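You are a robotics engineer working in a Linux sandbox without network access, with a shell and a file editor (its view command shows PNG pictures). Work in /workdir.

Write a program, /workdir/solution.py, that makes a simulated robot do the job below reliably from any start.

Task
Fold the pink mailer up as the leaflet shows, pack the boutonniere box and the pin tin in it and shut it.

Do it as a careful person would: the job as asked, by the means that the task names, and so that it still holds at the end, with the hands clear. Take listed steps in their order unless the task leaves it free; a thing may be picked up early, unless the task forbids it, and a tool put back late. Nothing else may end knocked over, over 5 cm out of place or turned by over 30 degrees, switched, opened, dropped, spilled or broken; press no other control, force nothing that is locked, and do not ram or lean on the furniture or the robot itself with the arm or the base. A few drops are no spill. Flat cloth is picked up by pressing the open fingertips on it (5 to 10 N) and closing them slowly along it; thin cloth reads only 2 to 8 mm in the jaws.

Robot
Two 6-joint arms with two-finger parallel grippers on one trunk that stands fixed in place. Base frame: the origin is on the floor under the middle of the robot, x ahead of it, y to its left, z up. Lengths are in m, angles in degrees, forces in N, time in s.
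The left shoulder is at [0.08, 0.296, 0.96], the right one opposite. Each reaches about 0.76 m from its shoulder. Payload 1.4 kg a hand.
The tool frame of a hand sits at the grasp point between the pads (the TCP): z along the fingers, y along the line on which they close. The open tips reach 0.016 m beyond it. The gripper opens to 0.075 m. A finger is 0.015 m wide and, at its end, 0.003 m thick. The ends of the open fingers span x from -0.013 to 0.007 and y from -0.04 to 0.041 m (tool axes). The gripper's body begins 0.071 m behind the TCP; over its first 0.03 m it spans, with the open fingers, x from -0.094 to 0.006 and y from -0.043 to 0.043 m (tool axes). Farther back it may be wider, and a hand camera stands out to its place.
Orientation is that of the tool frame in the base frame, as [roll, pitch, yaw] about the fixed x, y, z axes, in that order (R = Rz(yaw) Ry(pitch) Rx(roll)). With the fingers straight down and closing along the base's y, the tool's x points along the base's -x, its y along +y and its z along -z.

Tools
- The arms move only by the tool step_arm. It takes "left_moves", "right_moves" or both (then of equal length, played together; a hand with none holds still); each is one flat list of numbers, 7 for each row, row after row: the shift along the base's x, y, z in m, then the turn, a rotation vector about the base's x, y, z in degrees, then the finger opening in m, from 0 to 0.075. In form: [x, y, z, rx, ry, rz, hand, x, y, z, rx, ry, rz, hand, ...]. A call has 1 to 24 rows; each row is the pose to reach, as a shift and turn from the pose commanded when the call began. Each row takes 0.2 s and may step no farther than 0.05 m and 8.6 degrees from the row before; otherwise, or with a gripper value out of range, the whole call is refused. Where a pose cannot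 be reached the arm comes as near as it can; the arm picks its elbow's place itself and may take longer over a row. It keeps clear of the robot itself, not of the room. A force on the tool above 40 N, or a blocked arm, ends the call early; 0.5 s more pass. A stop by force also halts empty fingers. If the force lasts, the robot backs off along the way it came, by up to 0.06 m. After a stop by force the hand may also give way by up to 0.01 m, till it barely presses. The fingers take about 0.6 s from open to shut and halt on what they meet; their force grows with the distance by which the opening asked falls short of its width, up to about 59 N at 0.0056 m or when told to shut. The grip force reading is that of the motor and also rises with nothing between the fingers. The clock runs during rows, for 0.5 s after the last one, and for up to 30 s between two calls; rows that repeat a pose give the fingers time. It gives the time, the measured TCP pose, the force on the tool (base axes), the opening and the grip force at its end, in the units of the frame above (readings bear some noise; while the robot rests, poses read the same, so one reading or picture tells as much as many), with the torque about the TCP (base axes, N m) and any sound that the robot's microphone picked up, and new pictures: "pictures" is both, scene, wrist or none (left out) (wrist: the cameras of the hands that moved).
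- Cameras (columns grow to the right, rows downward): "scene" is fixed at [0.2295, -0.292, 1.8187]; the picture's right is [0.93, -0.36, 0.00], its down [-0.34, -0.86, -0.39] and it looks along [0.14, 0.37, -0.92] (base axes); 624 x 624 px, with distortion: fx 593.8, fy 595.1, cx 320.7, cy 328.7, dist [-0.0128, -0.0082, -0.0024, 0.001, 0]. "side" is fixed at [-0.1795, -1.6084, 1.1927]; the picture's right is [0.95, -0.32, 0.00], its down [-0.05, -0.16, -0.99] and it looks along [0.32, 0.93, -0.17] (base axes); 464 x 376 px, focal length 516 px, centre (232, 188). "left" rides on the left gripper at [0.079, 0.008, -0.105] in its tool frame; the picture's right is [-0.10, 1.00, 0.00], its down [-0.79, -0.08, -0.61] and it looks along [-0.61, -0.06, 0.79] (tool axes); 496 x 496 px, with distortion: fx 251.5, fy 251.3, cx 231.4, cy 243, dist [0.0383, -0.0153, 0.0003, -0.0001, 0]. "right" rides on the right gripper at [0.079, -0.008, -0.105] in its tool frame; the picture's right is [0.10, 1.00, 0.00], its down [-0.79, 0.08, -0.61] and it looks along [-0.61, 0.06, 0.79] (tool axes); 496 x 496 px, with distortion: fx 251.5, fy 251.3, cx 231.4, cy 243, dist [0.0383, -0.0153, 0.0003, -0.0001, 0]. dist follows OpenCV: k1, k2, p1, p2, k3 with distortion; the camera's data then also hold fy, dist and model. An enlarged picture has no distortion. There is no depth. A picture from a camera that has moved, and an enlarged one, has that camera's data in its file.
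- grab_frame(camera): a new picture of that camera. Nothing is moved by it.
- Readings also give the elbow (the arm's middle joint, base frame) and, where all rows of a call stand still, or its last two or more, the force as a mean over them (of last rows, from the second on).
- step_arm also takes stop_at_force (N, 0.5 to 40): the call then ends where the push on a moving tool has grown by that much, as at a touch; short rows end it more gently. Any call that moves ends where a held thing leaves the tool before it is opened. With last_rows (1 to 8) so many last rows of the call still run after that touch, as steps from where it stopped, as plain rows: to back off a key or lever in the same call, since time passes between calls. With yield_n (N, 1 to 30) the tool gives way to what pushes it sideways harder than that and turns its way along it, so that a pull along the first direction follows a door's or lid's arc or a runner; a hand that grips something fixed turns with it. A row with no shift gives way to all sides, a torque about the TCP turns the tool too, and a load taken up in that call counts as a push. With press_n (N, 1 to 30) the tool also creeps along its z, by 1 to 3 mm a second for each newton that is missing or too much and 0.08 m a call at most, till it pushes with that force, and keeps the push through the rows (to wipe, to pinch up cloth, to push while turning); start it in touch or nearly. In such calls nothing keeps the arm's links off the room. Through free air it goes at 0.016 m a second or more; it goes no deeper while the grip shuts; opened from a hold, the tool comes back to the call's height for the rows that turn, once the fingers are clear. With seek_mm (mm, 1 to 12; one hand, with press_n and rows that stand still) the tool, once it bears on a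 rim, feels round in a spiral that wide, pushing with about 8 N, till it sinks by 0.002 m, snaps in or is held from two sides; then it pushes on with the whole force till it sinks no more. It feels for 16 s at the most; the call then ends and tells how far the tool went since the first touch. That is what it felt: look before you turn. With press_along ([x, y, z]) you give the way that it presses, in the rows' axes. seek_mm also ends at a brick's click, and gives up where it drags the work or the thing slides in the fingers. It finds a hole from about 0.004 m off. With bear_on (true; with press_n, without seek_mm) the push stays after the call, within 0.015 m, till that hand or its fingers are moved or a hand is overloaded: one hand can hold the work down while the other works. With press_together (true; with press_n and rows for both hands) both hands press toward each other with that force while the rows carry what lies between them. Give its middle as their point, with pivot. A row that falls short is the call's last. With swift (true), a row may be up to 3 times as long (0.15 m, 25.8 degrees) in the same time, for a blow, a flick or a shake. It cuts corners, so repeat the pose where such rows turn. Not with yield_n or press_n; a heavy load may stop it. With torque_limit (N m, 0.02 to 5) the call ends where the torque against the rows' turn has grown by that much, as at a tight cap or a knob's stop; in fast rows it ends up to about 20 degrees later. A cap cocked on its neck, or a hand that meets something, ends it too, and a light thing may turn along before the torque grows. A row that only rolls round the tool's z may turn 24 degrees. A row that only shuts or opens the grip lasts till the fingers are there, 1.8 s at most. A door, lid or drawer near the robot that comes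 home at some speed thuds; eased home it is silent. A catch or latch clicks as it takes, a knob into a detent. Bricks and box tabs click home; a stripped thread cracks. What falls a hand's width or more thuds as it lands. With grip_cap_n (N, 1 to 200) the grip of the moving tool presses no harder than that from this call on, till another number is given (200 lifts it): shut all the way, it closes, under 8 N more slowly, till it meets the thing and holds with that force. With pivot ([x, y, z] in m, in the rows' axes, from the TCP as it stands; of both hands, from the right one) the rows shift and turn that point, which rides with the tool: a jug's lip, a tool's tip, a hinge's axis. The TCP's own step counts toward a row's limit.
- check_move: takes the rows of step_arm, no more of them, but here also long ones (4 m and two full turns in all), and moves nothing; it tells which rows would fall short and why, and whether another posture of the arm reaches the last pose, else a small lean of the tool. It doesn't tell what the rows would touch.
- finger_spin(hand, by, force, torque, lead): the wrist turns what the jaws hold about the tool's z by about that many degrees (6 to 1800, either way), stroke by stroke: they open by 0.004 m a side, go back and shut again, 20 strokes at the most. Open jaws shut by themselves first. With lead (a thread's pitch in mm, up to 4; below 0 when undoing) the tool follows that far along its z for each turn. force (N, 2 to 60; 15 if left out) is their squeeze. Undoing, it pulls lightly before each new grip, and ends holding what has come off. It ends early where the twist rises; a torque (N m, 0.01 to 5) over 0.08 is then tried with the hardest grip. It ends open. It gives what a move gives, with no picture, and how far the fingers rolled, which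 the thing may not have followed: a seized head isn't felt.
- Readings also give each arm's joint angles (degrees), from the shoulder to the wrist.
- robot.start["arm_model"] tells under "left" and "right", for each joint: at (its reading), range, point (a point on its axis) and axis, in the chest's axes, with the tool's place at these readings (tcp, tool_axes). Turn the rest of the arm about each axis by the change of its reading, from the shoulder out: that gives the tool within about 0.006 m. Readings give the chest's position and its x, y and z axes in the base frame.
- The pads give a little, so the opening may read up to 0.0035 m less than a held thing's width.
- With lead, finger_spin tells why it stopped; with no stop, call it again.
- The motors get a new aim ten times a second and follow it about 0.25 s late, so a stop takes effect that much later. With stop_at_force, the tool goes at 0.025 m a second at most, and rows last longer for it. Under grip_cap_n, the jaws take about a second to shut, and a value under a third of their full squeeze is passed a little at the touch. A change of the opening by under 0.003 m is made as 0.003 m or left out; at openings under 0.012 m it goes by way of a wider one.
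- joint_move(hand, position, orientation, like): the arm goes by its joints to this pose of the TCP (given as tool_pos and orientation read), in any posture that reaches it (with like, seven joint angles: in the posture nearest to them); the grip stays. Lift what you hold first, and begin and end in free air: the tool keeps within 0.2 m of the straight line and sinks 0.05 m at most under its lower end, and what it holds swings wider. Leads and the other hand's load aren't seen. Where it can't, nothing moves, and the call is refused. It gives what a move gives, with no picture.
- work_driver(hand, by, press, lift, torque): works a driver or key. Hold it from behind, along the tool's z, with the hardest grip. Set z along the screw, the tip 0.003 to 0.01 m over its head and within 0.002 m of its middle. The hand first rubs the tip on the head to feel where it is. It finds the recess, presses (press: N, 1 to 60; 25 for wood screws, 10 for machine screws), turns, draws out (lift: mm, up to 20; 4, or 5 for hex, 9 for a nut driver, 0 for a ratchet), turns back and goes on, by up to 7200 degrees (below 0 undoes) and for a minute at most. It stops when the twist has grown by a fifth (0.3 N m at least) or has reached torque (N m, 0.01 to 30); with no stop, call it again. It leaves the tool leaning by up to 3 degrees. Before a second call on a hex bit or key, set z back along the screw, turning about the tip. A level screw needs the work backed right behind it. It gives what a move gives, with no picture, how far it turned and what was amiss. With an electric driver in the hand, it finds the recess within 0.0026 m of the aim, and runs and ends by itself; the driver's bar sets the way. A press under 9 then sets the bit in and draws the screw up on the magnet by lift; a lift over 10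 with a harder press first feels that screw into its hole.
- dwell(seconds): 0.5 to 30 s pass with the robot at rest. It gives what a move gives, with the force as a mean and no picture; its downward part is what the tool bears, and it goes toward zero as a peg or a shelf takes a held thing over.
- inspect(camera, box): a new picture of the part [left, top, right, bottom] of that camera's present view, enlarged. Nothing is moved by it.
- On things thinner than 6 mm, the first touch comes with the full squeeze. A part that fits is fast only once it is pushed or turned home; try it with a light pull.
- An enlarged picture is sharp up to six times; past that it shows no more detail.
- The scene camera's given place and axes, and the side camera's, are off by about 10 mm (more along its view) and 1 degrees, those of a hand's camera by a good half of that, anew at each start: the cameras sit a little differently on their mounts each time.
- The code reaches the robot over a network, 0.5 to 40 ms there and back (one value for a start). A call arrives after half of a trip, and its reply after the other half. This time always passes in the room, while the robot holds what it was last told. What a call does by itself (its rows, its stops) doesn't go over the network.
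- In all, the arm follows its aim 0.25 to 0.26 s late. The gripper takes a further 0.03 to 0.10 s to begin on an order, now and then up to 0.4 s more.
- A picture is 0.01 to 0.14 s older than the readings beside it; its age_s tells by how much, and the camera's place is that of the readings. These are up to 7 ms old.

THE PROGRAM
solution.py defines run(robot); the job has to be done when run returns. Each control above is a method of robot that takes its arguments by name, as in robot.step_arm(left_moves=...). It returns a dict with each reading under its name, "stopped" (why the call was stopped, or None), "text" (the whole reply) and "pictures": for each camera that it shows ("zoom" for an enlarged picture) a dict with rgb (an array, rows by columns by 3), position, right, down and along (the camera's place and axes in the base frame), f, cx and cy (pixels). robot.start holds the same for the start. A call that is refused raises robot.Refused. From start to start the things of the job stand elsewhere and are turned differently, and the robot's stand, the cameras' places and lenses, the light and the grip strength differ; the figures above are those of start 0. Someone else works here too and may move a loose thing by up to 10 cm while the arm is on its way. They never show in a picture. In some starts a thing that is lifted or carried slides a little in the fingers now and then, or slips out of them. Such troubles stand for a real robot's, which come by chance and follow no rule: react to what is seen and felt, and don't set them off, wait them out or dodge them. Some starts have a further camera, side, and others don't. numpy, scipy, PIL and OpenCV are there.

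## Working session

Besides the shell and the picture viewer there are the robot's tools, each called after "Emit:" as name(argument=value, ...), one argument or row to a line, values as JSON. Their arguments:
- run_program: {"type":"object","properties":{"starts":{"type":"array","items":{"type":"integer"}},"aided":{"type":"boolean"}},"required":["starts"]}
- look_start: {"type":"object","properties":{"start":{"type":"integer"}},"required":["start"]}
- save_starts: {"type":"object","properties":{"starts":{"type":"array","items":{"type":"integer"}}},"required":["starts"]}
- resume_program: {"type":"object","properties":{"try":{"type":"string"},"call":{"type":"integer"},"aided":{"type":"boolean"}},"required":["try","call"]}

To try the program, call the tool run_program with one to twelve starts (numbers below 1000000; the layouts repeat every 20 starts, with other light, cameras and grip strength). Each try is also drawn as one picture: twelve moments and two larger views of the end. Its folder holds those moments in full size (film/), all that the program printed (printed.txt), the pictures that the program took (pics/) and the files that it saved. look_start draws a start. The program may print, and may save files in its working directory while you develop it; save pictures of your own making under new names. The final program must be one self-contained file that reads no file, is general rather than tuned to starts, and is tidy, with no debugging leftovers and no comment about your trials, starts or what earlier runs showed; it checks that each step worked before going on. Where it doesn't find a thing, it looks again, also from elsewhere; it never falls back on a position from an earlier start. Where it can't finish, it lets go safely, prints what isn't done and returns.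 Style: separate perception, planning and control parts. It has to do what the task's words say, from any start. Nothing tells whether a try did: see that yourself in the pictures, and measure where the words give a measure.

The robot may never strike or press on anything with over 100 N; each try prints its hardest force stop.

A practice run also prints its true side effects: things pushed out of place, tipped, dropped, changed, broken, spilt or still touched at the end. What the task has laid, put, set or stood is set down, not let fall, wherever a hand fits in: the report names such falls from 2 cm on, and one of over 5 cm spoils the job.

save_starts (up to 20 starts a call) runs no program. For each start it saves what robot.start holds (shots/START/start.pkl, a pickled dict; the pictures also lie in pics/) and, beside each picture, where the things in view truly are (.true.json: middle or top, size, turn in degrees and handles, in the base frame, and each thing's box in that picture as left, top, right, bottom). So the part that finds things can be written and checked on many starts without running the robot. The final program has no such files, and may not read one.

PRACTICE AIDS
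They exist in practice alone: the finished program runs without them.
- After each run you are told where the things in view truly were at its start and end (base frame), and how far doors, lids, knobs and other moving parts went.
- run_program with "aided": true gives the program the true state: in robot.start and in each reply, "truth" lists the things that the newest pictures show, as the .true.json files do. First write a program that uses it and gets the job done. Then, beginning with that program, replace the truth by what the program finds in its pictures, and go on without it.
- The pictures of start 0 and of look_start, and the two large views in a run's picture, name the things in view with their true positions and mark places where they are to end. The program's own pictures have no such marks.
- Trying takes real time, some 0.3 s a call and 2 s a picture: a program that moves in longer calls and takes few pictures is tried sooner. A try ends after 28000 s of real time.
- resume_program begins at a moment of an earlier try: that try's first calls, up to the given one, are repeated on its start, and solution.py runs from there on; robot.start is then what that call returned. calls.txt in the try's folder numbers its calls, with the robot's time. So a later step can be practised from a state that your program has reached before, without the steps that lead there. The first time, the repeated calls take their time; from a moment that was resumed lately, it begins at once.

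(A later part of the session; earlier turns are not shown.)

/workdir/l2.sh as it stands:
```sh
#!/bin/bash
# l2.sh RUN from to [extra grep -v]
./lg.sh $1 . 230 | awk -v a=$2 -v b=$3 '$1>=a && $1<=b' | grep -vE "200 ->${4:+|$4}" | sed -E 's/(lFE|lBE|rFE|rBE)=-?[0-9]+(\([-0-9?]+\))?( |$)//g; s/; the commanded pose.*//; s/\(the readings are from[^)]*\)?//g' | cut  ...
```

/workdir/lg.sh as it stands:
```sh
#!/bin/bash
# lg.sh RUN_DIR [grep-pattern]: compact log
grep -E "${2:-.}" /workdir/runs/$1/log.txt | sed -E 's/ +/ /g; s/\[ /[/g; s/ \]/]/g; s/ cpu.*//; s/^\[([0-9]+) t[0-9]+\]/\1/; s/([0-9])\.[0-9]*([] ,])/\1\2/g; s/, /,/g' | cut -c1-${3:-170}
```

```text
truly, parts that move: pink mailer left inner wall turns from 90 (shut) to 0 (open) degrees: 0 at the start, 0 to 110.3 on the way, 98.3 at the end; pink mailer left wall top turns from 90 (shut) to 0 (open) degrees: 0 at the start, -1.4 to 98.2 on the way, 81.3 at the end; pink mailer left back ear turns from 90 (shut) to 0 (open) degrees: 0 at the start, -49.9 to 155.7 on the way, 89.6 at the end; pink mailer left outer wall turns from 90 (shut) to 0 (open) degrees: -0 at the start, -0.2 to 90.5 on the way, 89.6 at the end; pink mailer left lid wing turns from 90 (shut) to 0 (open) degrees: 0 at the start, -32.3 to 153.8 on the way, 89.5 at the end; pink mailer front wall turns from 90 (shut) to 0 (open) degrees: 0 at the start, 0 to 140.1 on the way, 89.4 at the end; pink mailer right front ear turns from 90 (shut) to 0 (open) degrees: -0 at the start, -10.5 to 154.7 on the way, 89.5 at the end; pink mailer left front ear turns from 90 (shut) to 0 (open) degrees: -0 at the start, -10.5 to 152.1 on the way, 89.5 at the end
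UNFINISHED tuck in and shut the lid the lid is not quite shut

start 35: the program ran to its end; ended at 1523 s after 1113 calls; force stops 0; side effects: none; picture: runs/076_start35/film.png
truly, at the start (base frame, m): pink mailer middle [0.259, 0.01, 0.731], turned -77.0 degrees; boutonniere box middle [0.512, -0.202, 0.742], turned -52.0 degrees; pink mailer inside top [0.263, 0.011, 0.733], turned -77.0 degrees; pin tin middle [0.408, 0.294, 0.739], turned -126.0 degrees; pink mailer left back ear middle [0.32, 0.137, 0.731], turned to 0.0 degrees (shut 90.0, open 0.0); pink mailer left outer wall middle [0.232, 0.128, 0.731], turned to -0.0 degrees (shut 90.0, open 0.0); pink mailer left wall top middle [0.224, 0.163, 0.731], turned to 0.0 degrees (shut 90.0, open 0.0); pink mailer left lid wing middle [0.408, 0.149, 0.731], turned to 0.0 degrees (shut 90.0, open 0.0); pink mailer left inner wall middle [0.216, 0.197, 0.731], turned to 0.0 degrees (shut 90.0, open 0.0); pink mailer back wall middle [0.346, 0.03, 0.731], turned to -0.0 degrees (shut 90.0, open 0.0); pink mailer lid middle [0.431, 0.05, 0.731], turned to -0.0 degrees (shut 90.0, open 0.0); pink mailer left front ear middle [0.149, 0.097, 0.731], turned to -0.0 degrees (shut 90.0, open 0.0); pink mailer front wall middle [0.173, -0.01, 0.731], turned to 0.0 degrees (shut 90.0, open 0.0); short cream rose middle [0.286, 0.433, 0.808], turned -90.0 degrees; pink mailer tuck flap middle [0.513, 0.069, 0.731], turned to -0.0 degrees (shut 90.0, open 0.0); pink mailer right back ear middle [0.37, -0.077, 0.731], turned to 0.0 degrees (shut 90.0, open 0.0)
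truly, at the end (base frame, m): pink mailer middle [0.439, -0.001, 0.731], turned -93.0 degrees; boutonniere box middle [0.441, -0.031, 0.745], turned -2.0 degrees; pink mailer inside top [0.443, -0.001, 0.733], turned -93.0 degrees; pin tin middle [0.441, 0.027, 0.742], turned -150.0 degrees; pink mailer left wall top middle [0.444, 0.084, 0.797], turned to 80.6 degrees (shut 90.0, open 0.0); pink mailer right wall top middle [0.435, -0.086, 0.797], turned to 80.8 degrees (shut 90.0, open 0.0); pink mailer left front ear middle [0.412, 0.085, 0.763], turned to 89.5 degrees (shut 90.0, open 0.0); pink mailer left outer wall middle [0.444, 0.087, 0.764], turned to 89.6 degrees (shut 90.0, open 0.0); pink mailer right front ear middle [0.403, -0.085, 0.763], turned to 89.9 degrees (shut 90.0, open 0.0); pink mailer right outer wall middle [0.435, -0.09, 0.764], turned to 89.7 degrees (shut 90.0, open 0.0); pink mailer left lid wing middle [0.444, 0.075, 0.772], turned to 92.1 degrees (shut 90.0, open 0.0); pink mailer left inner wall middle [0.443, 0.08, 0.766], turned to 98.7 degrees (shut 90.0, open 0.0); pink mailer right inner wall middle [0.435, -0.083, 0.766], turned to 98.5 degrees (shut 90.0, open 0.0); pink mailer right lid wing middle [0.436, -0.077, 0.772], turned to 92.4 degrees (shut 90.0, open 0.0); pink mailer right back ear middle [0.466, -0.088, 0.762], turned to 90.0 degrees (shut 90.0, open 0.0); pink mailer left back ear middle [0.474, 0.082, 0.762], turned to 89.5 degrees (shut 90.0, open 0.0)
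truly, parts that move: pink mailer left back ear turns from 90 (shut) to 0 (open) degrees: 0 at the start, -47.1 to 157.7 on the way, 89.5 at the end; pink mailer left outer wall turns from 90 (shut) to 0 (open) degrees: -0 at the start, -0.1 to 90.5 on the way, 89.6 at the end; pink mailer left wall top turns from 90 (shut) to 0 (open) degrees: 0 at the start, -1.5 to 99.3 on the way, 80.6 at the end; pink mailer left lid wing turns from 90 (shut) to 0 (open) degrees: 0 at the start, -34.3 to 154.6 on the way, 92.1 at the end; pink mailer left inner wall turns from 90 (shut) to 0 (open) degrees: 0 at the start, 0 to 110.4 on the way, 98.7 at the end; pink mailer back wall turns from 90 (shut) to 0 (open) degrees: -0 at the start, -0.1 to 152.9 on the way, 91.1 at the end; pink mailer lid turns from 90 (shut) to 0 (open) degrees: -0 at the start, -7.7 to 89.9 on the way, 89.8 at the end; pink mailer left front ear turns from 90 (shut) to 0 (open) degrees: -0 at the start, -24.2 to 153.6 on the way, 89.5 at the end
ok [439.   -6.7  -4. ] d[-0.3 -5.4 -1. ] F=89 B=90 L=90 K=86(90?) lFE=90 lBE=90 lO=91 lT=80 lI=99 lW=93 rFE=90 rBE=90 rO=90 rT=80 rI=99 rW=93
```

```bash
cd /workdir; echo == 26; ./lg.sh 076_start26 . 200 | grep -v " T r\| T l" | awk '/===== 8/{f=1} f' | grep -v "200 ->" | sed -E 's/(lFE|lBE|rFE|rBE)=-?[0-9]+(\([-0-9?!]+\))?( |$)//g; s/; the commanded pose.*//' | cut -c1-170 | tail -48
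```

```text
== 26
679 ===== 8 roll the second side wall
682 look second_side>holding>approach r [93] [436 -5 -3] d[-3 6 0] F=89 B=88 L=4 lI=17 lW=31 rO=90 rT=80 rI=99
691 touch second_side>holding r [-7 -42 6] tip [-7 -44 6] F [-1,-0,6]
695 look flatten_wing>act>approach l [82] [436 -7 -3] d[-4 5 0] F=89 B=88 L=4 lI=17 lW=30 rO=90 rT=80 rI=99
702 follow side_wall>flatten_wing>act l aim [91 120 124] tip [90 121 124] lead [4 0 0] F [-2,0,0]
708 look side_wall>flatten_wing>check sl [93,73] [436 -6 -3] d[-4 6 0] F=88 B=88 lI=18 lW=-5(30?!) rO=90 rT=80 rI=99
711 look side_wall>stand_up>approach l [80] [437 -6 -3] d[-4 5 1] F=88 B=88 lI=18 lW=-6(30?!) rO=90 rT=80 rI=99
723 follow second_side>side_wall>stand_up l aim [-12 77 97] tip [-12 76 97] lead [0 0 1] F [1,0,0]
728 look second_side>side_wall sl [94,88] [437 -6 -3] d[-4 5 0] F=88 B=88 lO=47 lI=25 lW=-5 rO=90 rT=80 rI=99
742 follow second_side>side_wall>crease l aim [-12 67 68] tip [-12 67 70] lead [-7 3 -11] F [-0,-0,7]
749 look second_side>side_wall>check_crease sl [93,68] [437 -5 -3] d[-4 6 0] F=88 B=88 lO=46(42) lT=37(52!) lI=36(25!) lW=-5 rO=90 rT=80 rI=99
751 look second_side>side_wall>check_crease sl [94,69] [437 -5 -3] d[-4 6 0] F=88 B=88 lO=46(42) lT=43(52!) lI=31(25!) lW=-5 rO=90 rT=80 rI=99
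774 NOTE stopped in row 1 (left hand): the held thing left the tool
777 NOTE stopped in row 1 (left hand): the held thing left the tool
779 follow second_side>side_wall>roll l aim [-12 71 20] tip [-15 73 17] lead [-0 -0 -0] F [0,0,-0]
784 jaws side_wall>roll>latch l 2 9 -> 12 F=88 B=88 lO=90 lT=70 lI=106 rO=90 rT=81 rI=99
788 jaws side_wall>roll>latch l 2 35 -> 9 F=88 B=88 lO=90 lT=70 lI=110 rO=90 rT=81 rI=99
793 jaws side_wall>roll>latch l 2 9 -> 10 F=88 B=88 lO=90 lT=69 lI=110 rO=90 rT=81 rI=99
805 jaws side_wall>roll>latch l 2 9 -> 9 F=89 B=89 lO=90 lT=81 lI=100 rO=90 rT=81 rI=99
817 jaws side_wall>roll>latch l 2 9 -> 10 F=89 B=89 lO=90 lT=82 lI=99 rO=90 rT=81 rI=99
829 jaws side_wall>roll>latch l 2 9 -> 9 F=89 B=89 lO=90 lT=83 lI=98 rO=90 rT=81 rI=99
842 look second_side>side_wall>check_roll sl [51,36] [62,36] [60,36] [60,36] [70,37] [436 0 -1] d[-4 7 0] F=88 B=88 K=6(0?!) lO=91 lT=45(83?!) lI=64(97!) lW=-0(-5?) rO=90
845 look roll>near>approach l [62] [437 0 -1] d[-4 6 0] F=88 B=88 K=6(0?!) lO=91 lT=45(83!) lI=64(97!) lW=-1(-5) rO=90 rT=80 rI=99 rW=4(0?)
869 follow second_side>side_wall>roll l aim [-12 71 20] tip [-12 69 22] lead [-1 2 -3] F [-1,1,-0]
874 jaws side_wall>roll>latch l 2 9 -> 9 F=90 B=90 lO=90 lT=83 lI=97 rO=90 rT=81 rI=99
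886 jaws side_wall>roll>latch l 2 9 -> 10 F=90 B=90 lO=90 lT=84 lI=97 rO=90 rT=81 rI=99
898 jaws side_wall>roll>latch l 2 9 -> 10 F=90 B=90 lO=90 lT=84 lI=96 rO=90 rT=81 rI=99
910 jaws side_wall>roll>latch l 2 9 -> 10 F=90 B=90 lO=90 lT=85 lI=96 rO=90 rT=81 rI=99
923 look second_side>side_wall>check_roll sl [72,52] [70,53] [71,51] [71,51] [67,53] [435 2 0] d[-3 6 0] F=88 B=88 K=9(0?!) lO=90 lT=45(85?!) lI=64(96!) lW=0(-5?) rO=90 r
926 look roll>near>approach l [65] [434 2 0] d[-4 5 0] F=88 B=88 K=9(0?!) lO=91 lT=45(85!) lI=64(96!) lW=0(-5) rO=90 rT=80 rI=99 rW=5(0?)
950 follow second_side>side_wall>roll l aim [-12 71 20] tip [-11 71 20] lead [0 1 -1] F [-1,1,1]
955 jaws side_wall>roll>latch l 2 9 -> 10 F=90 B=90 lO=90 lT=84 lI=96 rO=90 rT=81 rI=98
968 jaws side_wall>roll>latch l 2 9 -> 9 F=90 B=90 lO=90 lT=84 lI=96 rO=90 rT=81 rI=98
980 jaws side_wall>roll>latch l 2 9 -> 10 F=90 B=90 lO=90 lT=84 lI=96 rO=90 rT=81 rI=98
992 jaws side_wall>roll>latch l 2 9 -> 10 F=90 B=90 lO=90 lT=84 lI=96 rO=90 rT=81 rI=98
1005 look second_side>side_wall>check_roll sl [71,53] [68,51] [70,49] [70,49] [70,53] [432 4 3] d[-3 6 0] F=89 B=88(90) K=10(0?!) lO=90 lT=45(85?!) lI=64(96!) lW=1(-5?) r
1005 UNFINISHED a side wall's tabs do not hold
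```

```bash
cd /workdir; for s in 20 21 23 24 25 26 29 30 31 33 35; do echo "== $s"; ./lg.sh 076_start$s "latch|check_roll|follow.*roll|NOTE.*roll" 200 | grep -v " T r\| T l" | grep -v "200 ->" | sed -E 's/(lFE|lBE|rFE|rBE|lW|rW)=-?[0-9]+(\([-0-9?!]+\))?( |$)//g; s/; the commanded pose.*//; s/(first_side|second_side|side_wall|roll)>//g; s/aim \[[^]]*\]//' | awk '{printf "%s | ", substr($0,1,60)} END{print ""}' | cut -c1-900; done
```

```text
== 20
717 NOTE stopped in row 1 (right hand): the held thing left  | 719 follow roll r  tip [-11 -70 20] lead [-4 -5 -3] F [1,1,1 | 720 NOTE stopped in row 1 (right hand): the held thing left  | 728 jaws latch r 2 9 -> 9 F=86 B=87 rO=90 rT=70 rI=110 | 732 NOTE heard: click,click latch | 740 look check_roll sr [90,63] [437 -5 -4] d[-11 10 1] F=88  | 843 follow roll l  tip [-11 69 20] lead [-4 7 -5] F [-1,-0,5 | 844 NOTE stopped in row 2 (left hand): the held thing left t | 851 jaws latch l 2 9 -> 9 F=88 B=88 lO=90 lT=70 lI=110 rO=90 | 856 NOTE heard: click,click latch | 864 look check_roll sl [64,53] [84,45] [84,44] [84,44] [79,5 | 
== 21
669 follow roll r  tip [-11 -66 21] lead [-5 -9 -4] F [-1,-2 | 674 jaws latch r 2 9 -> 23 F=87 B=87 rO=89 rT=93 rI=70 | 678 jaws latch r 2 35 -> 21 F=87 B=87 rO=89 rT=90 rI=75 | 684 jaws latch r 2 9 -> 20 F=87 B=87 rO=89 rT=85 rI=81 | 693 NOTE stopped in row 1 (right hand): the held thing left  | 699 jaws latch r 2 9 -> 10 F=87 B=87 rO=90 rT=69 rI=110 | 704 NOTE heard: click,click latch | 711 look check_roll sr [95,67] [436 -8 -3] d[-2 2 0] F=88 B= | 810 NOTE stopped in row 1 (left hand): the held thing left t | 813 follow roll l  tip [-12 68 20] lead [-5 8 -3] F [-0,0,1] | 818 jaws latch l 2 9 -> 18 F=88 B=88 lO=89 lT=79 lI=90 rO=90 | 824 jaws latch l 2 35 -> 10 F=88 B=88 lO=90 lT=69 lI=109 rO= |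 829 jaws latch l 2 9 -> 10 F=88 B=88 lO=90 lT=69 lI=110 rO=9 | 833 NOTE heard: click,click latch | 842 look check_roll sl [57,46] [93,43] [93,43] [93,43] [93,3 | 
== 23
668 follow roll r  tip [-12 -65 21] lead [-3 -10 -5] F [0,-0 | 669 NOTE stopped in row 2 (right hand): the held thing left  | 675 jaws latch r 2 9 -> 16 F=86 B=86 rO=89 rT=77 rI=94 | 682 jaws latch r 2 35 -> 9 F=86 B=86 rO=90 rT=70 rI=110 | 689 jaws latch r 2 9 -> 9 F=86 B=86 rO=90 rT=70 rI=110 | 694 NOTE heard: click,click latch | 701 look check_roll sr [97,68] [432 -4 -2] d[-2 4 0] F=88 B= | 801 NOTE stopped in row 1 (left hand): the held thing left t | 804 follow roll l  tip [-11 68 21] lead [-4 8 -4] F [-1,0,3] | 805 NOTE stopped in row 2 (left hand): the held thing left t | 811 jaws latch l 2 9 -> 12 F=88 B=88 lO=90 lT=71 lI=104 rO=9 | 816 jaws latch l 2 35 -> 9 F=88 B=88 lO=90 lT=70 lI=110 rO=9 | 821 jaws latch l 2 9 -> 10 F=88 B=88 lO=90 lT=69 lI=110 rO=9 | 825 NOTE heard: click,click latch | 834 look check_roll sl [61,49] [79,33] [75,34] [75,34] [86,4 | 
== 24
676 follow roll r  tip [-12 -66 21] lead [-6 -9 -4] F [-0,-0 | 681 jaws latch r 2 9 -> 19 F=88 B=87 rO=89 rT=82 rI=86 | 687 jaws latch r 2 35 -> 9 F=88 B=87 rO=90 rT=70 rI=110 | 692 jaws latch r 2 9 -> 10 F=88 B=87 rO=90 rT=69 rI=109 | 704 jaws latch r 2 9 -> 13 F=88 B=87 rO=90 rT=71 rI=104 | 708 jaws latch r 2 35 -> 9 F=88 B=87 rO=90 rT=70 rI=110 | 714 jaws latch r 2 9 -> 9 F=88 B=87 rO=90 rT=70 rI=110 | 718 NOTE heard: click,click latch | 721 NOTE stopped in row 1 (left hand): the force on the tool | 732 look check_roll sr [95,62] [434 -10 -3] d[1 6 1] F=88 B= | 835 follow roll l  tip [-12 65 21] lead [-4 9 -5] F [-1,1,3] | 840 jaws latch l 2 9 -> 18 F=88 B=88 lO=89 lT=80 lI=88 rO=90 | 845 jaws latch l 2 35 -> 9 F=88 B=88 lO=90 lT=70 lI=110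 rO=9 | 850 jaws latch l 2 9 -> 10 F=88 B=88 lO=90 lT=69 lI=110 rO=9 | 862 jaws latch l 2 9 -> 9 F=88 B=88 lO=90 lT=80 lI=100 rO=90 | 863 NOTE heard
== 25
658 follow roll l  tip [-12 68 21] lead [-5 8 -3] F [-0,0,1] | 663 jaws latch l 2 9 -> 19 F=86 B=90 lO=89 lT=81 lI=87  | 670 jaws latch l 2 35 -> 9 F=86 B=90 lO=90 lT=70 lI=110  | 675 jaws latch l 2 9 -> 10 F=86 B=90 lO=90 lT=69 lI=110  | 679 NOTE heard: click,click latch | 687 look check_roll sl [92,67] [437 -9 3] d[7 9 0] F=88 B=91 | 783 follow roll r  tip [-12 -65 21] lead [-4 -10 -3] F [-0,- | 788 jaws latch r 2 9 -> 21 F=88 B=88 lO=90 lT=80 lI=99 rO=89 | 792 jaws latch r 2 35 -> 20 F=88 B=88 lO=90 lT=80 lI=99 rO=8 | 799 jaws latch r 2 9 -> 19 F=88 B=88 lO=90 lT=80 lI=99 rO=89 | 811 jaws latch r 2 9 -> 15 F=88 B=88 lO=90 lT=80 lI=99 rO=89 | 816 jaws latch r 2 35 -> 9 F=88 B=88 lO=90 lT=80 lI=99 rO=90 | 821 jaws latch r 2 9 -> 10 F=88 B=88 lO=90 lT=80 lI=99 rO=90 | 826 NOTE heard: click,click latch | 834 look check_roll sr [70,53] [74,47] [81,45] [80,47] [81,5 | 
== 26
648 follow roll r  tip [-13 -69 19] lead [-0 -2 -2] F [-1,-1 | 653 jaws latch r 2 9 -> 17 F=86 B=87 rO=89 rT=77 rI=93 | 658 jaws latch r 2 35 -> 9 F=86 B=87 rO=90 rT=70 rI=110 | 663 jaws latch r 2 9 -> 10 F=86 B=87 rO=90 rT=69 rI=110 | 668 NOTE heard: click,click latch | 675 look check_roll sr [93,63] [436 -6 -3] d[-3 6 0] F=88 B= | 774 NOTE stopped in row 1 (left hand): the held thing left t | 777 NOTE stopped in row 1 (left hand): the held thing left t | 779 follow roll l  tip [-15 73 17] lead [-0 -0 -0] F [0,0,-0 | 784 jaws latch l 2 9 -> 12 F=88 B=88 lO=90 lT=70 lI=106 rO=9 | 788 jaws latch l 2 35 -> 9 F=88 B=88 lO=90 lT=70 lI=110 rO=9 | 793 jaws latch l 2 9 -> 10 F=88 B=88 lO=90 lT=69 lI=110 rO=9 | 805 jaws latch l 2 9 -> 9 F=89 B=89 lO=90 lT=81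 lI=100 rO=90 | 817 jaws latch l 2 9 -> 10 F=89 B=89 lO=90 lT=82 lI=99 rO=90 | 829 jaws latch l 2 9 -> 9 F=89 B=89 lO=90 lT=83 lI=98 rO=90  
== 29
776 follow roll r  tip [-11 -66 21] lead [-5 -8 -4] F [-0,-1 | 781 jaws latch r 2 9 -> 18 F=85 B=86 rO=89 rT=81 rI=87 | 787 jaws latch r 2 35 -> 9 F=85 B=86 rO=90 rT=70 rI=110 | 794 jaws latch r 2 9 -> 9 F=85 B=86 rO=90 rT=70 rI=110 | 798 NOTE heard: click,click latch | 806 look check_roll sr [94,61] [437 -7 -5] d[-1 -5 -1] F=87  | 910 follow roll l  tip [-12 67 21] lead [-4 8 -5] F [-0,1,2] | 911 NOTE stopped in row 2 (left hand): the held thing left t | 917 jaws latch l 2 9 -> 10 F=88 B=88 lO=90 lT=70 lI=109 rO=9 | 929 jaws latch l 2 9 -> 10 F=88 B=88 lO=90 lT=69 lI=110 rO=9 | 934 NOTE heard: click,click latch | 942 look check_roll sl [67,64] [89,59] [89,58] [89,58] [82,5 | 
== 30
725 follow roll l  tip [-12 68 20] lead [-2 7 -2] F [-0,0,0] | 730 jaws latch l 2 9 -> 18 F=86 B=87 lO=89 lT=80 lI=88  | 736 jaws latch l 2 35 -> 9 F=86 B=87 lO=90 lT=70 lI=110  | 741 jaws latch l 2 9 -> 10 F=86 B=87 lO=90 lT=69 lI=109  | 753 jaws latch l 2 9 -> 10 F=86 B=87 lO=90 lT=69 lI=110  | 758 NOTE heard: click,click latch | 765 look check_roll sl [90,71] [437 -8 6] d[5 -2 -0] F=88 B= | 882 follow roll r  tip [-11 -67 21] lead [-5 -9 -3] F [-0,-0 | 887 jaws latch r 2 9 -> 19 F=89 B=88 lO=90 lT=81 lI=99 rO=89 | 892 jaws latch r 2 35 -> 9 F=89 B=88 lO=90 lT=81 lI=99 rO=90 | 898 jaws latch r 2 9 -> 9 F=89 B=88 lO=90 lT=81 lI=99 rO=90  | 902 NOTE heard: click,click latch | 910 look check_roll sr [79,56] [426 -11 -0] d[5 -2 -0] F=89  | 
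== 31
672 NOTE stopped in row 1 (right hand): the held thing left  | 675 follow roll r  tip [-11 -66 21] lead [-6 -6 -4] F [-1,-2 | 680 jaws latch r 2 9 -> 19 F=86 B=87 rO=89 rT=83 rI=85 | 684 jaws latch r 2 35 -> 18 F=86 B=87 rO=89 rT=80 rI=89 | 690 jaws latch r 2 9 -> 17 F=86 B=87 rO=89 rT=78 rI=92 | 702 jaws latch r 2 9 -> 14 F=86 B=87 rO=89 rT=72 rI=101 | 706 jaws latch r 2 35 -> 9 F=86 B=87 rO=90 rT=70 rI=110 | 711 jaws latch r 2 9 -> 9 F=86 B=87 rO=90 rT=70 rI=110 | 715 NOTE heard: click,click latch | 723 look check_roll sr [93,60] [433 -14 -5] d[-12 -6 -0] F=8 | 825 follow roll l  tip [-11 65 20] lead [-4 10 -4] F [-1,1,2 | 830 jaws latch l 2 9 -> 18 F=88 B=88 lO=89 lT=81 lI=88 rO=90 | 837 jaws latch l 2 35 -> 10 F=88 B=88 lO=90 lT=69 lI=109 rO= | 842 jaws latch l 2 9 -> 9 F=88 B=88 lO=90 lT=70 lI=110 rO=90 | 845 NOTE heard: click,click latch | 854 look check_roll sl [73,51] [67,49] [68
== 33
787 follow roll r  tip [-12 -66 21] lead [-0 -6 -4] F [-2,-2 | 788 NOTE stopped in row 1 (right hand): the held thing left  | 794 jaws latch r 2 9 -> 16 F=85 B=87 rO=89 rT=76 rI=94 | 799 jaws latch r 2 35 -> 12 F=85 B=87 rO=90 rT=70 rI=106 | 804 jaws latch r 2 9 -> 12 F=85 B=87 rO=90 rT=70 rI=106 | 816 jaws latch r 2 9 -> 10 F=85 B=87 rO=90 rT=69 rI=109 | 828 jaws latch r 2 9 -> 9 F=85 B=87 rO=90 rT=70 rI=110 | 833 NOTE heard: click,click latch | 840 look check_roll sr [90,71] [437 -4 -3] d[-0 7 0] F=87 B= | 937 NOTE stopped in row 1 (left hand): the held thing left t | 939 follow roll l  tip [-10 71 21] lead [-7 7 -4] F [0,-1,-1 | 944 jaws latch l 2 9 -> 17 F=88 B=88 lO=89 lT=78 lI=92 rO=90 | 949 jaws latch l 2 35 -> 12 F=88 B=88 lO=90 lT=71 lI=104 rO= | 954 jaws latch l 2 9 -> 12 F=88 B=88 lO=90 lT=70 lI=105 rO=9 | 967 jaws latch l 2 9 -> 9 F=88 B=88 lO=90 lT=70 lI=110 rO=90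 | 971 NOTE
== 35
666 NOTE stopped in row 1 (right hand): the held thing left  | 669 follow roll r  tip [-13 -68 20] lead [-3 -6 -3] F [0,-0, | 674 jaws latch r 2 9 -> 17 F=87 B=87 rO=89 rT=77 rI=93 | 681 jaws latch r 2 35 -> 9 F=87 B=87 rO=90 rT=70 rI=110 | 686 jaws latch r 2 9 -> 10 F=87 B=87 rO=90 rT=69 rI=110 | 691 NOTE heard: click,click latch | 698 look check_roll sr [88,66] [437 -7 -3] d[-0 -5 -1] F=88  | 797 follow roll l  tip [-11 65 21] lead [-5 9 -5] F [-1,1,5] | 802 jaws latch l 2 9 -> 18 F=88 B=88 lO=89 lT=80 lI=88 rO=90 | 808 jaws latch l 2 35 -> 10 F=88 B=88 lO=90 lT=69 lI=110 rO= | 813 jaws latch l 2 9 -> 9 F=88 B=88 lO=90 lT=70 lI=110 rO=90 | 818 NOTE heard: click,click latch | 826 look check_roll sl [70,64] [64,61] [10,4] [7,4] [72,66]  | 
```

```bash
cd /workdir; cat > l3.sh <<'EOF'
#!/bin/bash
# l3.sh RUN from to [width]
./l2.sh $1 $2 $3 " T [rl] " | sed -E 's/(lO|rO)=(89|90|91) |(lT|rT)=(80|81) |(lI|rI)=(98|99)( |$)//g; s/stopped in row [0-9]+ //; s/the force on the tool passed its limit at/F>/' | cut -c1-${4:-150}
EOF
chmod +x l3.sh; for s in 20 21 33 39; do grep "=====" runs/076_start$s/log.txt | awk '{printf "%s:%s ", $4, $1} END{print ""}'; done; echo == 39; ./l3.sh 076_start39 30 170; echo == 21; ./l3.sh 076_start21 830 1030
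```

```text
0:[0 1:[14 2:[114 3:[249 4:[340 5:[382 6:[446 7:[512 8:[744 9:[868 10:[890 11:[913 12:[993 
0:[0 1:[14 2:[79 3:[185 4:[294 5:[336 6:[396 7:[463 8:[715 9:[846 
0:[0 1:[14 2:[94 3:[206 4:[281 5:[322 6:[386 7:[453 8:[844 9:[983 10:[1007 11:[1026 12:[1110 
0:[0 1:[14 
== 39
37 look prise>act>approach l [99] [392 118 -32] d[5 -0 0]
41 touch position>prise>act l [187 -63 6] tip [186 -64 8] F [-0,-0,8]
50 look position>prise sl [97,100] [392 117 -32] d[5 0 0] rW=19
54 look drag>scoop>approach r [100] [393 117 -32] d[5 -0 0] rW=19
60 jaws position>drag>scoop r 0 25 -> 2 
62 look position>drag s [98] [367 -3 0] d[7 -0 0] rW=38
64 look position>drag s [97] [368 -10 0] d[7 -0 0] rW=37
70 look position>drag slr [98,100,99] [366 -1 3] d[6 -0 0] rW=20(38?!)
71 find position bou None None true [648 -249 -1 12]
71 find position pin None None true [375 327 10 9]
75 find position>park>pick bou right [716 -226 -0] true [707 -230 -2 12]
76 check right hand would fall short: row 2,3 (row 2: the arm can't take that pose from this posture; short by 0 m and 0 degrees; no clear posture rea
77 NOTE (row 4: the arm can't take that pose from this posture; 0 m and 0 degrees) position>park>pick
83 BACK OFF ('left','right') short
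85 NOTE (row 1: the arm can't take that pose from this posture; 0 m and 0 degrees) back_off
94 look find_again slr [98,99,97] [366 -1 3] d[6 -0 0] rW=20
95 check right hand would fall short: row 2,3 (row 2: the arm can't take that pose from this posture; short by 0 m and 11 degrees; no clear posture re
96 NOTE (row 12: the arm can't take that pose from this posture; 0 m and 4 degrees) position>park>pick
102 BACK OFF ('left','right') short
104 NOTE (row 1: the arm can't take that pose from this posture; 0 m and 2 degrees) back_off
111 look find_again slr [98,99,98] [366 -1 3] d[6 -0 0] rW=20
112 check right hand would fall short: row 2,3 (row 2: the arm can't take that pose from this posture; short by 0 m and 11 degrees; no clear posture r
113 NOTE (row 12: the arm can't take that pose from this posture; 0 m and 3 degrees) position>park>pick
119 BACK OFF ('left','right') short
121 NOTE (row 1: the arm can't take that pose from this posture; 0 m and 3 degrees) back_off
128 look find_again slr [98,99,97] [366 -1 3] d[6 -0 0] rW=20
129 check right hand would fall short: row 2,3 (row 2: the arm can't take that pose from this posture; short by 0 m and 11 degrees; no clear posture r
130 NOTE (row 12: the arm can't take that pose from this posture; 0 m and 4 degrees) position>park>pick
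136 BACK OFF ('left','right') short
138 NOTE (row 1: the arm can't take that pose from this posture; 0 m and 2 degrees) back_off
145 look find_again slr [97,99,99] [366 -1 3] d[6 -0 0] rW=20
146 check right hand would fall short: row 2,3 (row 2: the arm can't take that pose from this posture; short by 0 m and 10 degrees; no clear posture r
147 NOTE (row 12: the arm can't take that pose from this posture; 0 m and 3 degrees) position>park>pick
153 BACK OFF ('left','right') short
155 NOTE (row 1: the arm can't take that pose from this posture; 0 m and 2 degrees) back_off
160 UNFINISHED short
== 21
833 NOTE heard: click,click side_wall>roll>latch
842 look second_side>side_wall>check_roll sl [57,46] [93,43] [93,43] [93,43] [93,32] [432 -6 -1] d[-6 2 0] F=88 B=88 lW=-8 
846 ===== 9 pack the boutonniere box
850 find pack>pick bou right [562 -177 -9] true [537 -175 170 12]
854 find pack>pick bou right [535 -172 -9] true [537 -175 170 12]
858 find pack>pick bou right [520 -168 -8] true [537 -175 170 12]
863 BACK OFF ('left','right') something is in the way
872 look find_again slr [3,4,3] [6,5,3] [87,89,83] [87,89,80] [81,91,83] [389 56 -20] d[-2 1 0] F=89 B=91 lW=-6 
875 look recentre>front_gripped>approach l [89] [388 56 -19] d[-3 2 0] F=89 B=91 lW=-7 
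880 jaws pack>recentre>front_gripped l 0 45 -> 2 
887 look pack>recentre slr [99,83,73] [425 -8 -0] d[-2 2 0] F=90 B=91 lW=-7 
891 find pack>pick bou right [521 -169 -8] true [537 -175 170 12]
896 NOTE (right hand): F> 40 N 
897 BACK OFF ('left','right') (right hand): F> 40 N 
908 look find_again s [3] [5] [33] [30] [53] [468 25 -25] d[55 -14 0] F=90 B=91 L=-2(-12?!) K=14(-0?!) lW=-29(-7?!) rW=-11(1?!)
914 BACK OFF ('left','right') the mailer is not where it should be
924 look find_again s [26] [49] [55] [51] [58] [468 25 -25] d[63 -3 0] F=90(91?) B=91 L=-2(-12?!) K=14(-0?!) lW=-39(-7?!) rW=-9(1?!)
930 look recentre>front_gripped>approach r [21] [55,2] [12,3] [12,3] [58,2] [468 25 -25] d[14 -6 0] F=90(91) B=91 L=-2(-12?!) K=14(-0?!) lW=-39(-7?!) 
931 NOTE (right hand): F> 45 N 
932 BACK OFF ('left','right') (right hand): F> 45 N 
942 look find_again s [27] [58] [57] [57] [31] [468 25 -25] d[65 2 -0] F=90(91?) B=91 L=-2(-12?!) K=14(-0?!) lW=-39(-7?!) rW=-11(1?!)
948 look recentre>front_gripped>approach r [23] [54,0] [10,3] [10,3] [44,0] [468 25 -25] d[14 -1 -0] F=90(91) B=91 L=-2(-12?!) K=14(-0?!) lW=-39(-7?!)
949 NOTE (right hand): F> 43 N 
950 BACK OFF ('left','right') (right hand): F> 43 N 
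953 UNFINISHED (right hand): F> 43 N 
```

```bash
cd /workdir; ./lg.sh 076_start21 "find |=====" 120 | head -12; ./lg.sh 076_start39 "find |=====|jaws" 120 | head -12; sed -n '/^class Planner/,$p' src/c_plan.py; sed -n '/^def grasp(/,/^class Planner/p' src/c_plan.py
```

```text
0 ===== 0 find the mailer
11 find survey bou None [644 -193 79] true [647 -196 -101 12]
11 find survey pin None [505 418 0] true [509 418 -42 9]
14 ===== 1 slide the mailer before the robot
23 find pick>draw_in>locate bou None [579 -205 79] true [582 -208 -101 12]
27 find position>park>pick bou right [580 -204 78] true [582 -208 -101 12]
79 find position bou None [563 -232 0] true [566 -238 -180 12]
79 find position pin None None true [509 418 -42 9]
79 ===== 2 lift the lid
185 ===== 3 loosen the walls from the table
294 ===== 4 fold up the back wall
336 ===== 5 fold up the front wall
0 ===== 0 find the mailer
11 find survey bou None [557 -198 -55] true [550 -200 -56 12]
11 find survey pin None [378 323 0] true [375 327 10 9]
14 ===== 1 slide the mailer before the robot
18 find position>park>pick bou right [561 -200 -55] true [550 -200 -56 12]
25 jaws position>park>pick r 30 15 -> 45 
32 jaws position>park>set_down r 54 200 -> 54 
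60 jaws position>drag>scoop r 0 25 -> 2 
65 jaws position>drag r 8 200 -> 8 
71 find position bou None None true [648 -249 -1 12]
71 find position pin None None true [375 327 10 9]
75 find position>park>pick bou right [716 -226 -0] true [707 -230 -2 12]
class Planner:
    """Chooses postures and places from the arms' reach and the map of the table."""

    def __init__(self, belief, room):
        self.belief, self.chains, self.room = belief, belief.chains, room
        self.home = vec(425, np.clip(room.right + 255, -10, 45), 0)

    def margin(self, hand, aim, frame, obstacles=None):
        """The least room in mm that a pose leaves."""
        q, p, R = self.belief.command(hand, *aim.tool(frame), rounds=1)
        points = np.vstack([aim.hand(frame), self.chains[hand].housing(q)])
        trunk = norm(np.c_[points[:, 0] - 150, np.abs(points[:, 2] - 850) - 22].clip(0), 1).min()
        rooms = [self.chains[hand].slack(p, R, q), trunk - 26, self.room.clearance(points).min()]
        if obstacles is not None:
            rooms.append(norm(points[:, None] - obstacles[None], 2).min() - 12)
        return min(rooms)

    def farthest(self, start, goal, angles):
        """The goal, drawn back toward the robot till the card clears the leaflet all the way."""
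        def room(pose):
            points = np.vstack([on_panel(angles, k, corner_points(k)) for k in ("K", "lW", "rW")])
            return self.room.clearance(to_world(pose, points)).min()

        goal, need = goal.copy(), min(8, room(start) - 2)
        while goal[0] > 275 and min(map(room, glide(start, goal, 8)[1:])) < need:
            goal[0] -= 5
        return goal

    def best_back(self, hand, aims, backs, liked, obstacles=None):
        """Of the leans back, the one that leaves most room; aims gives (aim, frame) pairs for one."""
        rooms = [min(self.margin(hand, aim, frame, obstacles) for aim, frame in aims(back)) for back in backs]
        return max((min(room, 30) - abs(back - liked) / 6, back) for room, back in zip(rooms, backs))

    def prise(self, flap, pose, angles):
        """Room, lean back and hand for prising a flap."""
        def aims(back):
            return [(prise_path(flap, hand, back)[0](roll), pose) for roll in (-3, 16, 34)]

        choices = []
        for hand in SIDE:
            room, back = self.best_back(hand, aims, (-10, 0, 10, 20, 30, 38), 12, raised(pose, angles))
            choices.append((room - 3 * (hand != side_of(flap)), back, hand))
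        return max(choices)

    def lift(self, wing, pose):
        """The lean back for holding a wing, and the angle to which the wrist can then lift the lid."""
        def merit(back):
            scoop = scoop_path(wing, 20, back)
            path = lift_path(scoop(1), wing, {})
            room = min(self.margin(hand, aim, pose) for aim in (scoop(0), scoop_entry(wing, 20, back)))
            top = next((a - 5 for a in range(50, 86, 5) if self.margin(hand, path(a), pose) < 6), 85)
            return top + 5 * min(room - 6, 0), back, max(top, 55)

        hand = side_of(wing)
        return max(map(merit, (-8, -4, 0, 4, 8)))[1:]

    def slides(self, pose, goal, angles, flaps):
        """The ways to slide the mailer by one of some flaps, each with the room it leaves, best first."""
        def aims(back):
            path = scoop_path(flap, 20, back)
            return [(aim, place) for aim in (scoop_entry(flap, 20, back), path(1)) for place in (pose, goal)]

        choices = []
        for flap in flaps:
            room, prise_back, priser = self.prise(flap, pose, angles)
            hold_room, hold_back = self.best_back(side_of(flap), aims, (-8, 0, 8, 16), 4)
            room = min(room, hold_room) if angles.get(flap, 0) < RAISED else hold_room
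            choices.append((room, Slide(flap, priser, prise_back, hold_back, goal)))
        return sorted(choices, key=lambda choice: -choice[0])

    def lid_room(self, hand, pose):
        """The room that a hand has behind the lid, where the blank lies flat and further out."""
        swings = (behind_lid(hand, 24), pose), (behind_lid(hand, 58), vec(LID_PLACE, *self.home[1:]))
        return min(self.margin(hand, aim, frame) for (path, beside, start), frame in swings
                   for aim in (beside, path(start)))

    def arrange(self, pose, angles, places):
        """The hand that is to lift the lid, how to bring the flat blank before the robot (None if it
        lies there), and the places to which things must first be moved. Only the lifter's wing
        may be bent up. The right hand is the second choice, as the box needs that side."""
        goal = self.farthest(pose, vec(LID_PLACE, *self.home[1:]), {})
        placed, plans = near_pose(pose, goal, 22, 5), []
        goal = pose if placed else goal
        for lifter in [hand for hand in SIDE if angles[hand[0] + "W"] > RAISED] or SIDE:
            lid_room = self.lid_room(lifter, goal)
            for room, slide in self.slides(pose, goal, angles, [lifter[0] + "W", *(() if placed else ("lI", "rI"))]):
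                area = self.work_area(pose, slide, lifter)
                spots = {thing: next(self.parking(thing, area), None)
                         for thing, place in places.items() if not self.may_stay(thing, place, area)}
                moves = {thing: spot for thing, spot in spots.items() if spot is not None}
                merit = min(room, lid_room + 14, 14) - 25 * len(spots) + 23 * len(moves) + 2 * SIDE[lifter]
                plans.append((merit, lifter, None if placed else slide, moves))
        return max(plans, key=lambda plan: plan[0])[1:]

    def work_area(self, pose, slide, lifter):
        """Signed distance from all that the blank and the fingers sweep close above the table."""
        swept = np.zeros(self.room.bare.shape, np.uint8)
        way = glide(pose, slide.goal, 12)
        for place in way + glide(slide.goal, self.home, 6):
            for name in NAMES:
                if place[0] <= max(pose[0], slide.goal[0]) or "L" not in lineage(name):
                    self.room.paint(swept, to_world(place, corner_points(name)))
        wing, holder = lifter[0] + "W", OTHER[lifter]
        aims = [(scoop_path(slide.flap, 20, slide.hold_back)(1), place) for place in way]
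        aims += [(prise_path(slide.flap, slide.priser, slide.prise_back)[0](0), pose),
                 (prise_path(wing, lifter, 30)[0](0), slide.goal),
                 (prise_path(holder[0] + "I", holder, 12)[0](0), slide.goal)]
        for flap, back, place in (slide.flap, slide.hold_back, pose), (wing, 0, slide.goal):
            aims += [(scoop_path(flap, 20, back)(0).plus(0, y * SIDE[side_of(flap)], 0), place) for y in (0, 28)]
        for wall, place in (24, slide.goal), (58, vec(LID_PLACE, *self.home[1:])):
            path, beside, start = behind_lid(lifter, wall)
            aims += [(beside, place), (path(start), place)]
        for hand, s in SIDE.items():
            folding = [wall_path(hand, raise_stages(16))(0).plus(0, 20 * s, 0), front_path(hand, 18)(18).plus(-18, 0, 0),
                       ear_path(hand, "F", {"F": 80})(-20), ear_path(hand, "B", {"B": 90})(-20).plus(4, 45 * s, 0)]
            aims += [(aim, self.home) for aim in folding]
        for aim, frame in aims:
            points = aim.hand(frame)
            self.room.paint(swept, points[points[:, 2] < max(TABLE + 31, points[:, 2].min() + 1)])
        return self.room.distances(swept == 0)

    def grasps(self, thing, pose, backs, obstacles=None):
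        """Grasps of a thing, best first: room, yaw and lean back."""
        hand, found = thing.packer, []
        for yaw in range(-100, 101, 20) if thing.round else [wrap(pose[2], 180) + k for k in (-180, 0, 180)]:
            for back in backs if abs(yaw) < 150 else []:
                aim = grasp(thing, pose, yaw, back)
                room = min(self.margin(hand, aim.plus(0, 0, up), WORLD, obstacles) for up in (0, 70))
                found.append((min(room, 35) - abs(yaw) / 30 - abs(back - 20) / 30, yaw, back))
        return sorted(found, reverse=True)

    def can_hook(self, thing, pose):
        far = norm(pose[:2] - self.chains[thing.packer].points[1, :2]) > 525
        return far and self.margin(thing.packer, self.hook(thing, pose)[0].plus(0, 0, 40), WORLD) > 0

    def hook(self, thing, pose):
        """Fingertips behind a thing, and where they draw it to."""
        away = np.r_[pose[:2] - self.chains[thing.packer].points[1, :2], 0]
        yaw = np.degrees(np.arctan2(away[1], away[0]))
        yaw += 0 if thing.round else wrap(pose[2] - yaw, 90)
        depth = to_local((*pose[:2], yaw), thing_points(thing, pose))[:, 0].max()
        hook = Aim(vec(*pose[:2], 11) + rz(yaw)[:, 0] * (depth + 30), rz(yaw) @ jaws_across(thing.packer, 40), 32)
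        return hook, hook.plus(*away * -75 / norm(away))

    def standing_card(self):
        angles = dict.fromkeys(HINGES, 90) | dict.fromkeys(("L", "K", "lW", "rW"), 0)
        return card_points(self.home, angles)

    def may_stay(self, thing, pose, area):
        """Whether a thing lies out of the way and can be packed from there."""
        return (self.room.read(area, thing_points(thing, pose)).min() > 6
                and self.grasps(thing, pose, [35], self.standing_card())[0][0] > 4)

    def parking(self, thing, area):
        """Places for a thing beside the mailer, from the handiest on."""
        s, support = SIDE[thing.packer], self.room.distances(self.room.bare)
        spots = np.array([(x, self.home[1] + s * y, yaw) for x in range(300, 661, 12) for y in range(165, 400, 12)
                          for yaw in ([0] if thing.round else (0, 30, -30))], float)
        costs = norm(spots - [550, self.home[1] + s * 235, 0], 1)
        for i, spot in enumerate(spots):
            rim = to_world(spot, thing.rim()[0][::3])
            room = min(self.room.read(area, rim).min() - 4, self.room.read(support, rim).min())
            costs[i] += 8 * max(0, 14 - room) if room > 0 else np.inf
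        for i in np.argsort(costs)[:60]:
            if costs[i] < np.inf and self.grasps(thing, spots[i], [35], self.standing_card())[0][0] > 15:
                yield spots[i]
def grasp(thing, place, yaw, back):
    return Aim(vec(*place[:2], thing.hold), rz(yaw) @ jaws_across(thing.packer, back), OPEN)


def raised(pose, angles):
    """The points of the card that stand up from the table, or None."""
    points = card_points(pose, angles)
    points = points[points[:, 2] > TABLE + 35]
    return points if len(points) else None


def near_pose(pose, goal, shift, turn):
    return norm((pose - goal)[:2]) < shift and abs(pose[2] - goal[2]) < turn


def glide(start, goal, count):
    """Poses on the straight way from one to another."""
    return [start + (goal - start) * u for u in np.linspace(0, 1, count)]


class Slide(NamedTuple):
    """How the flat blank is brought before the robot: the flap that serves as its handle, the
    hand that prises it, the leans back for prising and for holding, and where it is slid to."""
    flap: str
    priser: str
    prise_back: float
    hold_back: float
    goal: np.ndarray


class Planner:
```

```bash
cd /workdir; sed -n '/^class Chain/,$p' src/a_models.py; grep -n "check right" runs/076_start39/log.txt | head -1 | cut -c1-400; cat dv.py | head -30
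```

```text
class Chain:
    """Kinematics of one arm, from the robot's own description."""

    MOVING = [0, 1, 3, 4, 5, 6]
    STIFFNESS = vec(280, 380, 280, 19, 15, 10)
    MASSES = vec(1.2, 1.0, 0.4, 0.4, 0.6)
    HOUSING = np.mgrid[0:57:28, -29:30:29, -31:32:31].reshape(3, -1).T

    def __init__(self, start, hand):
        model = start["arm_model"][hand]
        chest = vec(*start["chest position"]) * 1000
        self.rest = np.array(model["at"])[self.MOVING]
        self.limits = np.array(model["range"])[self.MOVING]
        self.points = np.array(model["point"])[self.MOVING] * 1000 + chest
        axes = np.array(model["axis"])[self.MOVING]
        self.axes = axes / norm(axes, 1)[:, None]
        self.tcp = np.array(model["tcp"]) * 1000 + chest
        self.tool = rotation(rotvec(np.array(model["tool_axes"], float).T))

    def forward(self, q):
        """The tool's place and axes, and each joint's point and axis."""
        R, t, points, axes = np.eye(3), np.zeros(3), [], []
        for point, axis, angle in zip(self.points, self.axes, q - self.rest):
            points.append(R @ point + t)
            axes.append(R @ axis)
            step = rotation(axis * angle)
            R, t = R @ step, t + R @ (point - step @ point)
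        return R @ self.tcp + t, R @ self.tool, np.array(points), np.array(axes)

    def inverse(self, p, R, q=None):
        """Joint angles for a pose, and what is left of the error."""
        if q is None:
            reach = p - self.points[1]
            q = vec(-np.degrees(np.arctan2(reach[1], reach[0])), 50, 70, 60, 90, 0)
        for _ in range(40):
            here, axes_here, points, axes = self.forward(q)
            error = np.r_[p - here, 200 * np.radians(rotvec(R @ axes_here.T))]
            if norm(error) < 0.2:
                break
            J = np.vstack([np.cross(axes, here - points).T, 200 * axes.T])
            step = np.degrees(np.linalg.solve(J.T @ J + 10 * np.eye(6), J.T @ error))
            q = np.clip(q + step * min(1, 20 / np.abs(step).max()), *self.limits.T)
        return q, norm(error)

    def slack(self, p, R, q=None):
        """The mm that are left to a stretched arm, or to a joint's limit with a degree counted
        as two; negative out of reach."""
        q, error = self.inverse(p, R, q)
        shoulder, elbow, wrist = self.forward(q)[2][1:4]
        bend = norm(elbow - shoulder) + norm(wrist - elbow) - norm(wrist - shoulder)
        return min(2 * (q - self.limits[:, 0]).min(), 2 * (self.limits[:, 1] - q).min(), bend - 2) - error

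    def housing(self, q):
        """Points on the motor housing that stands out ahead of the wrist."""
        points, axes = self.forward(q)[2:]
        ahead = axes[4] * np.sign((points[4] - points[5]) @ axes[4])
        return points[4] + self.HOUSING @ [ahead, axes[3], np.cross(ahead, axes[3])]

    def weight(self, q):
        """Gravity's torque on each joint in N m."""
        p, R, points, axes = self.forward(q)
        centres = np.vstack([(points[1:4] + points[2:5]) / 2, points[5], p + R @ [-40, 0, -100]])
        levers = np.cross(centres[None] - points[:, None], -9.8e-3 * UP)
        borne = np.arange(5)[None] >= np.arange(6)[:, None] - 1
        return np.einsum("jk,jkc,jc->j", borne * self.MASSES, levers, axes)

    def shifted(self, q, change, p, R):
        """The pose p, R as it moves when the joints change."""
        p0, R0 = self.forward(q)[:2]
        p1, R1 = self.forward(q + change)[:2]
        return p + p1 - p0, R1 @ R0.T @ R

    def give(self, q, point, force):
        """How far the soft joints must be aimed past q to push with a force at a point."""
        points, axes = self.forward(q)[2:]
        return np.degrees(np.cross(axes, point - points) @ force / 1000 / self.STIFFNESS)
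22:[76 t117] check right hand would fall short: row 2, 3 (row 2: the arm can't take that pose from this posture; short by 0.048 m and 0.0 degrees; no clear posture reach
"""dev helpers"""
import sys,pickle,time,glob,json; sys.path.insert(0,'/workdir/src'); sys.path.insert(0,'/workdir')
from b_percept import *
from PIL import Image
np.set_printoptions(suppress=True,linewidth=170,precision=2)
def overlay(b,v,S=1.5):
    uv,n,band,J,sc=b._model(v,b.x); im=cv2.resize(v.rgb.astype(np.uint8),None,fx=S,fy=S,interpolation=cv2.INTER_CUBIC)
    if len(uv):
        off,ok=find_steps(v,uv,n,band,2.5+.6*sc); good=ok&(np.abs(off)<2.5*np.hypot(.35,.3*sc)); rob=sample(v.robot,uv+n*(band[:,None]+4))>.5
        for p,g,r in zip(uv,good,rob): cv2.circle(im,tuple(int(round(a)) for a in (p+.5)*S-.5),1,(0,255,0) if g else (0,128,255) if r else (255,255,0),-1)
    return im
def grid(ims,cols,size,f='/workdir/v/a.png'):
    ims=[cv2.resize(i,(size,size),interpolation=cv2.INTER_AREA) for i in ims]; ims+=[ims[0]*0]*(-len(ims)%cols)
    Image.fromarray(np.vstack([np.hstack(ims[i:i+cols]) for i in range(0,len(ims),cols)])).save(f)
def replay(run,n,step=None):
    import dev
    d=pickle.load(open(f'/workdir/runs/{run}/looks/{n:04d}.pkl','rb')); job=dev.load(sorted(glob.glob(f'/workdir/runs/{run}/ck*.z'))[-1])[0]; b=job.belief
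    b.x,b.P,b.seen_at,job.eyes.fixed=d['pre']; V=[]
    for k,c,r in d['shots']:
        r=dev.unpack(r); V.append(View(c,r['pictures'].get('zoom') or r['pictures'][c],d['reply']))
    return d,job,b,V
def truth_belief(b,d):
    t=b.clone(); t.x[:3]=d['pose']
    for k,a in d['A'].items(): t.x[3+HINGES.index(k)]=a
    return t
def relook(run,n,doubts=None):
    """run Eyes.look again on the stored pictures"""
    import dev,time
    d,job,b,V=replay(run,n); e=job.eyes; e.belief=b
    e.close=lambda c,p,r:next(v for v in V if (v.hand or 'scene')==c); e.whole=lambda c,r:[v for v in V if (v.hand or 'scene')==c][-1]
```

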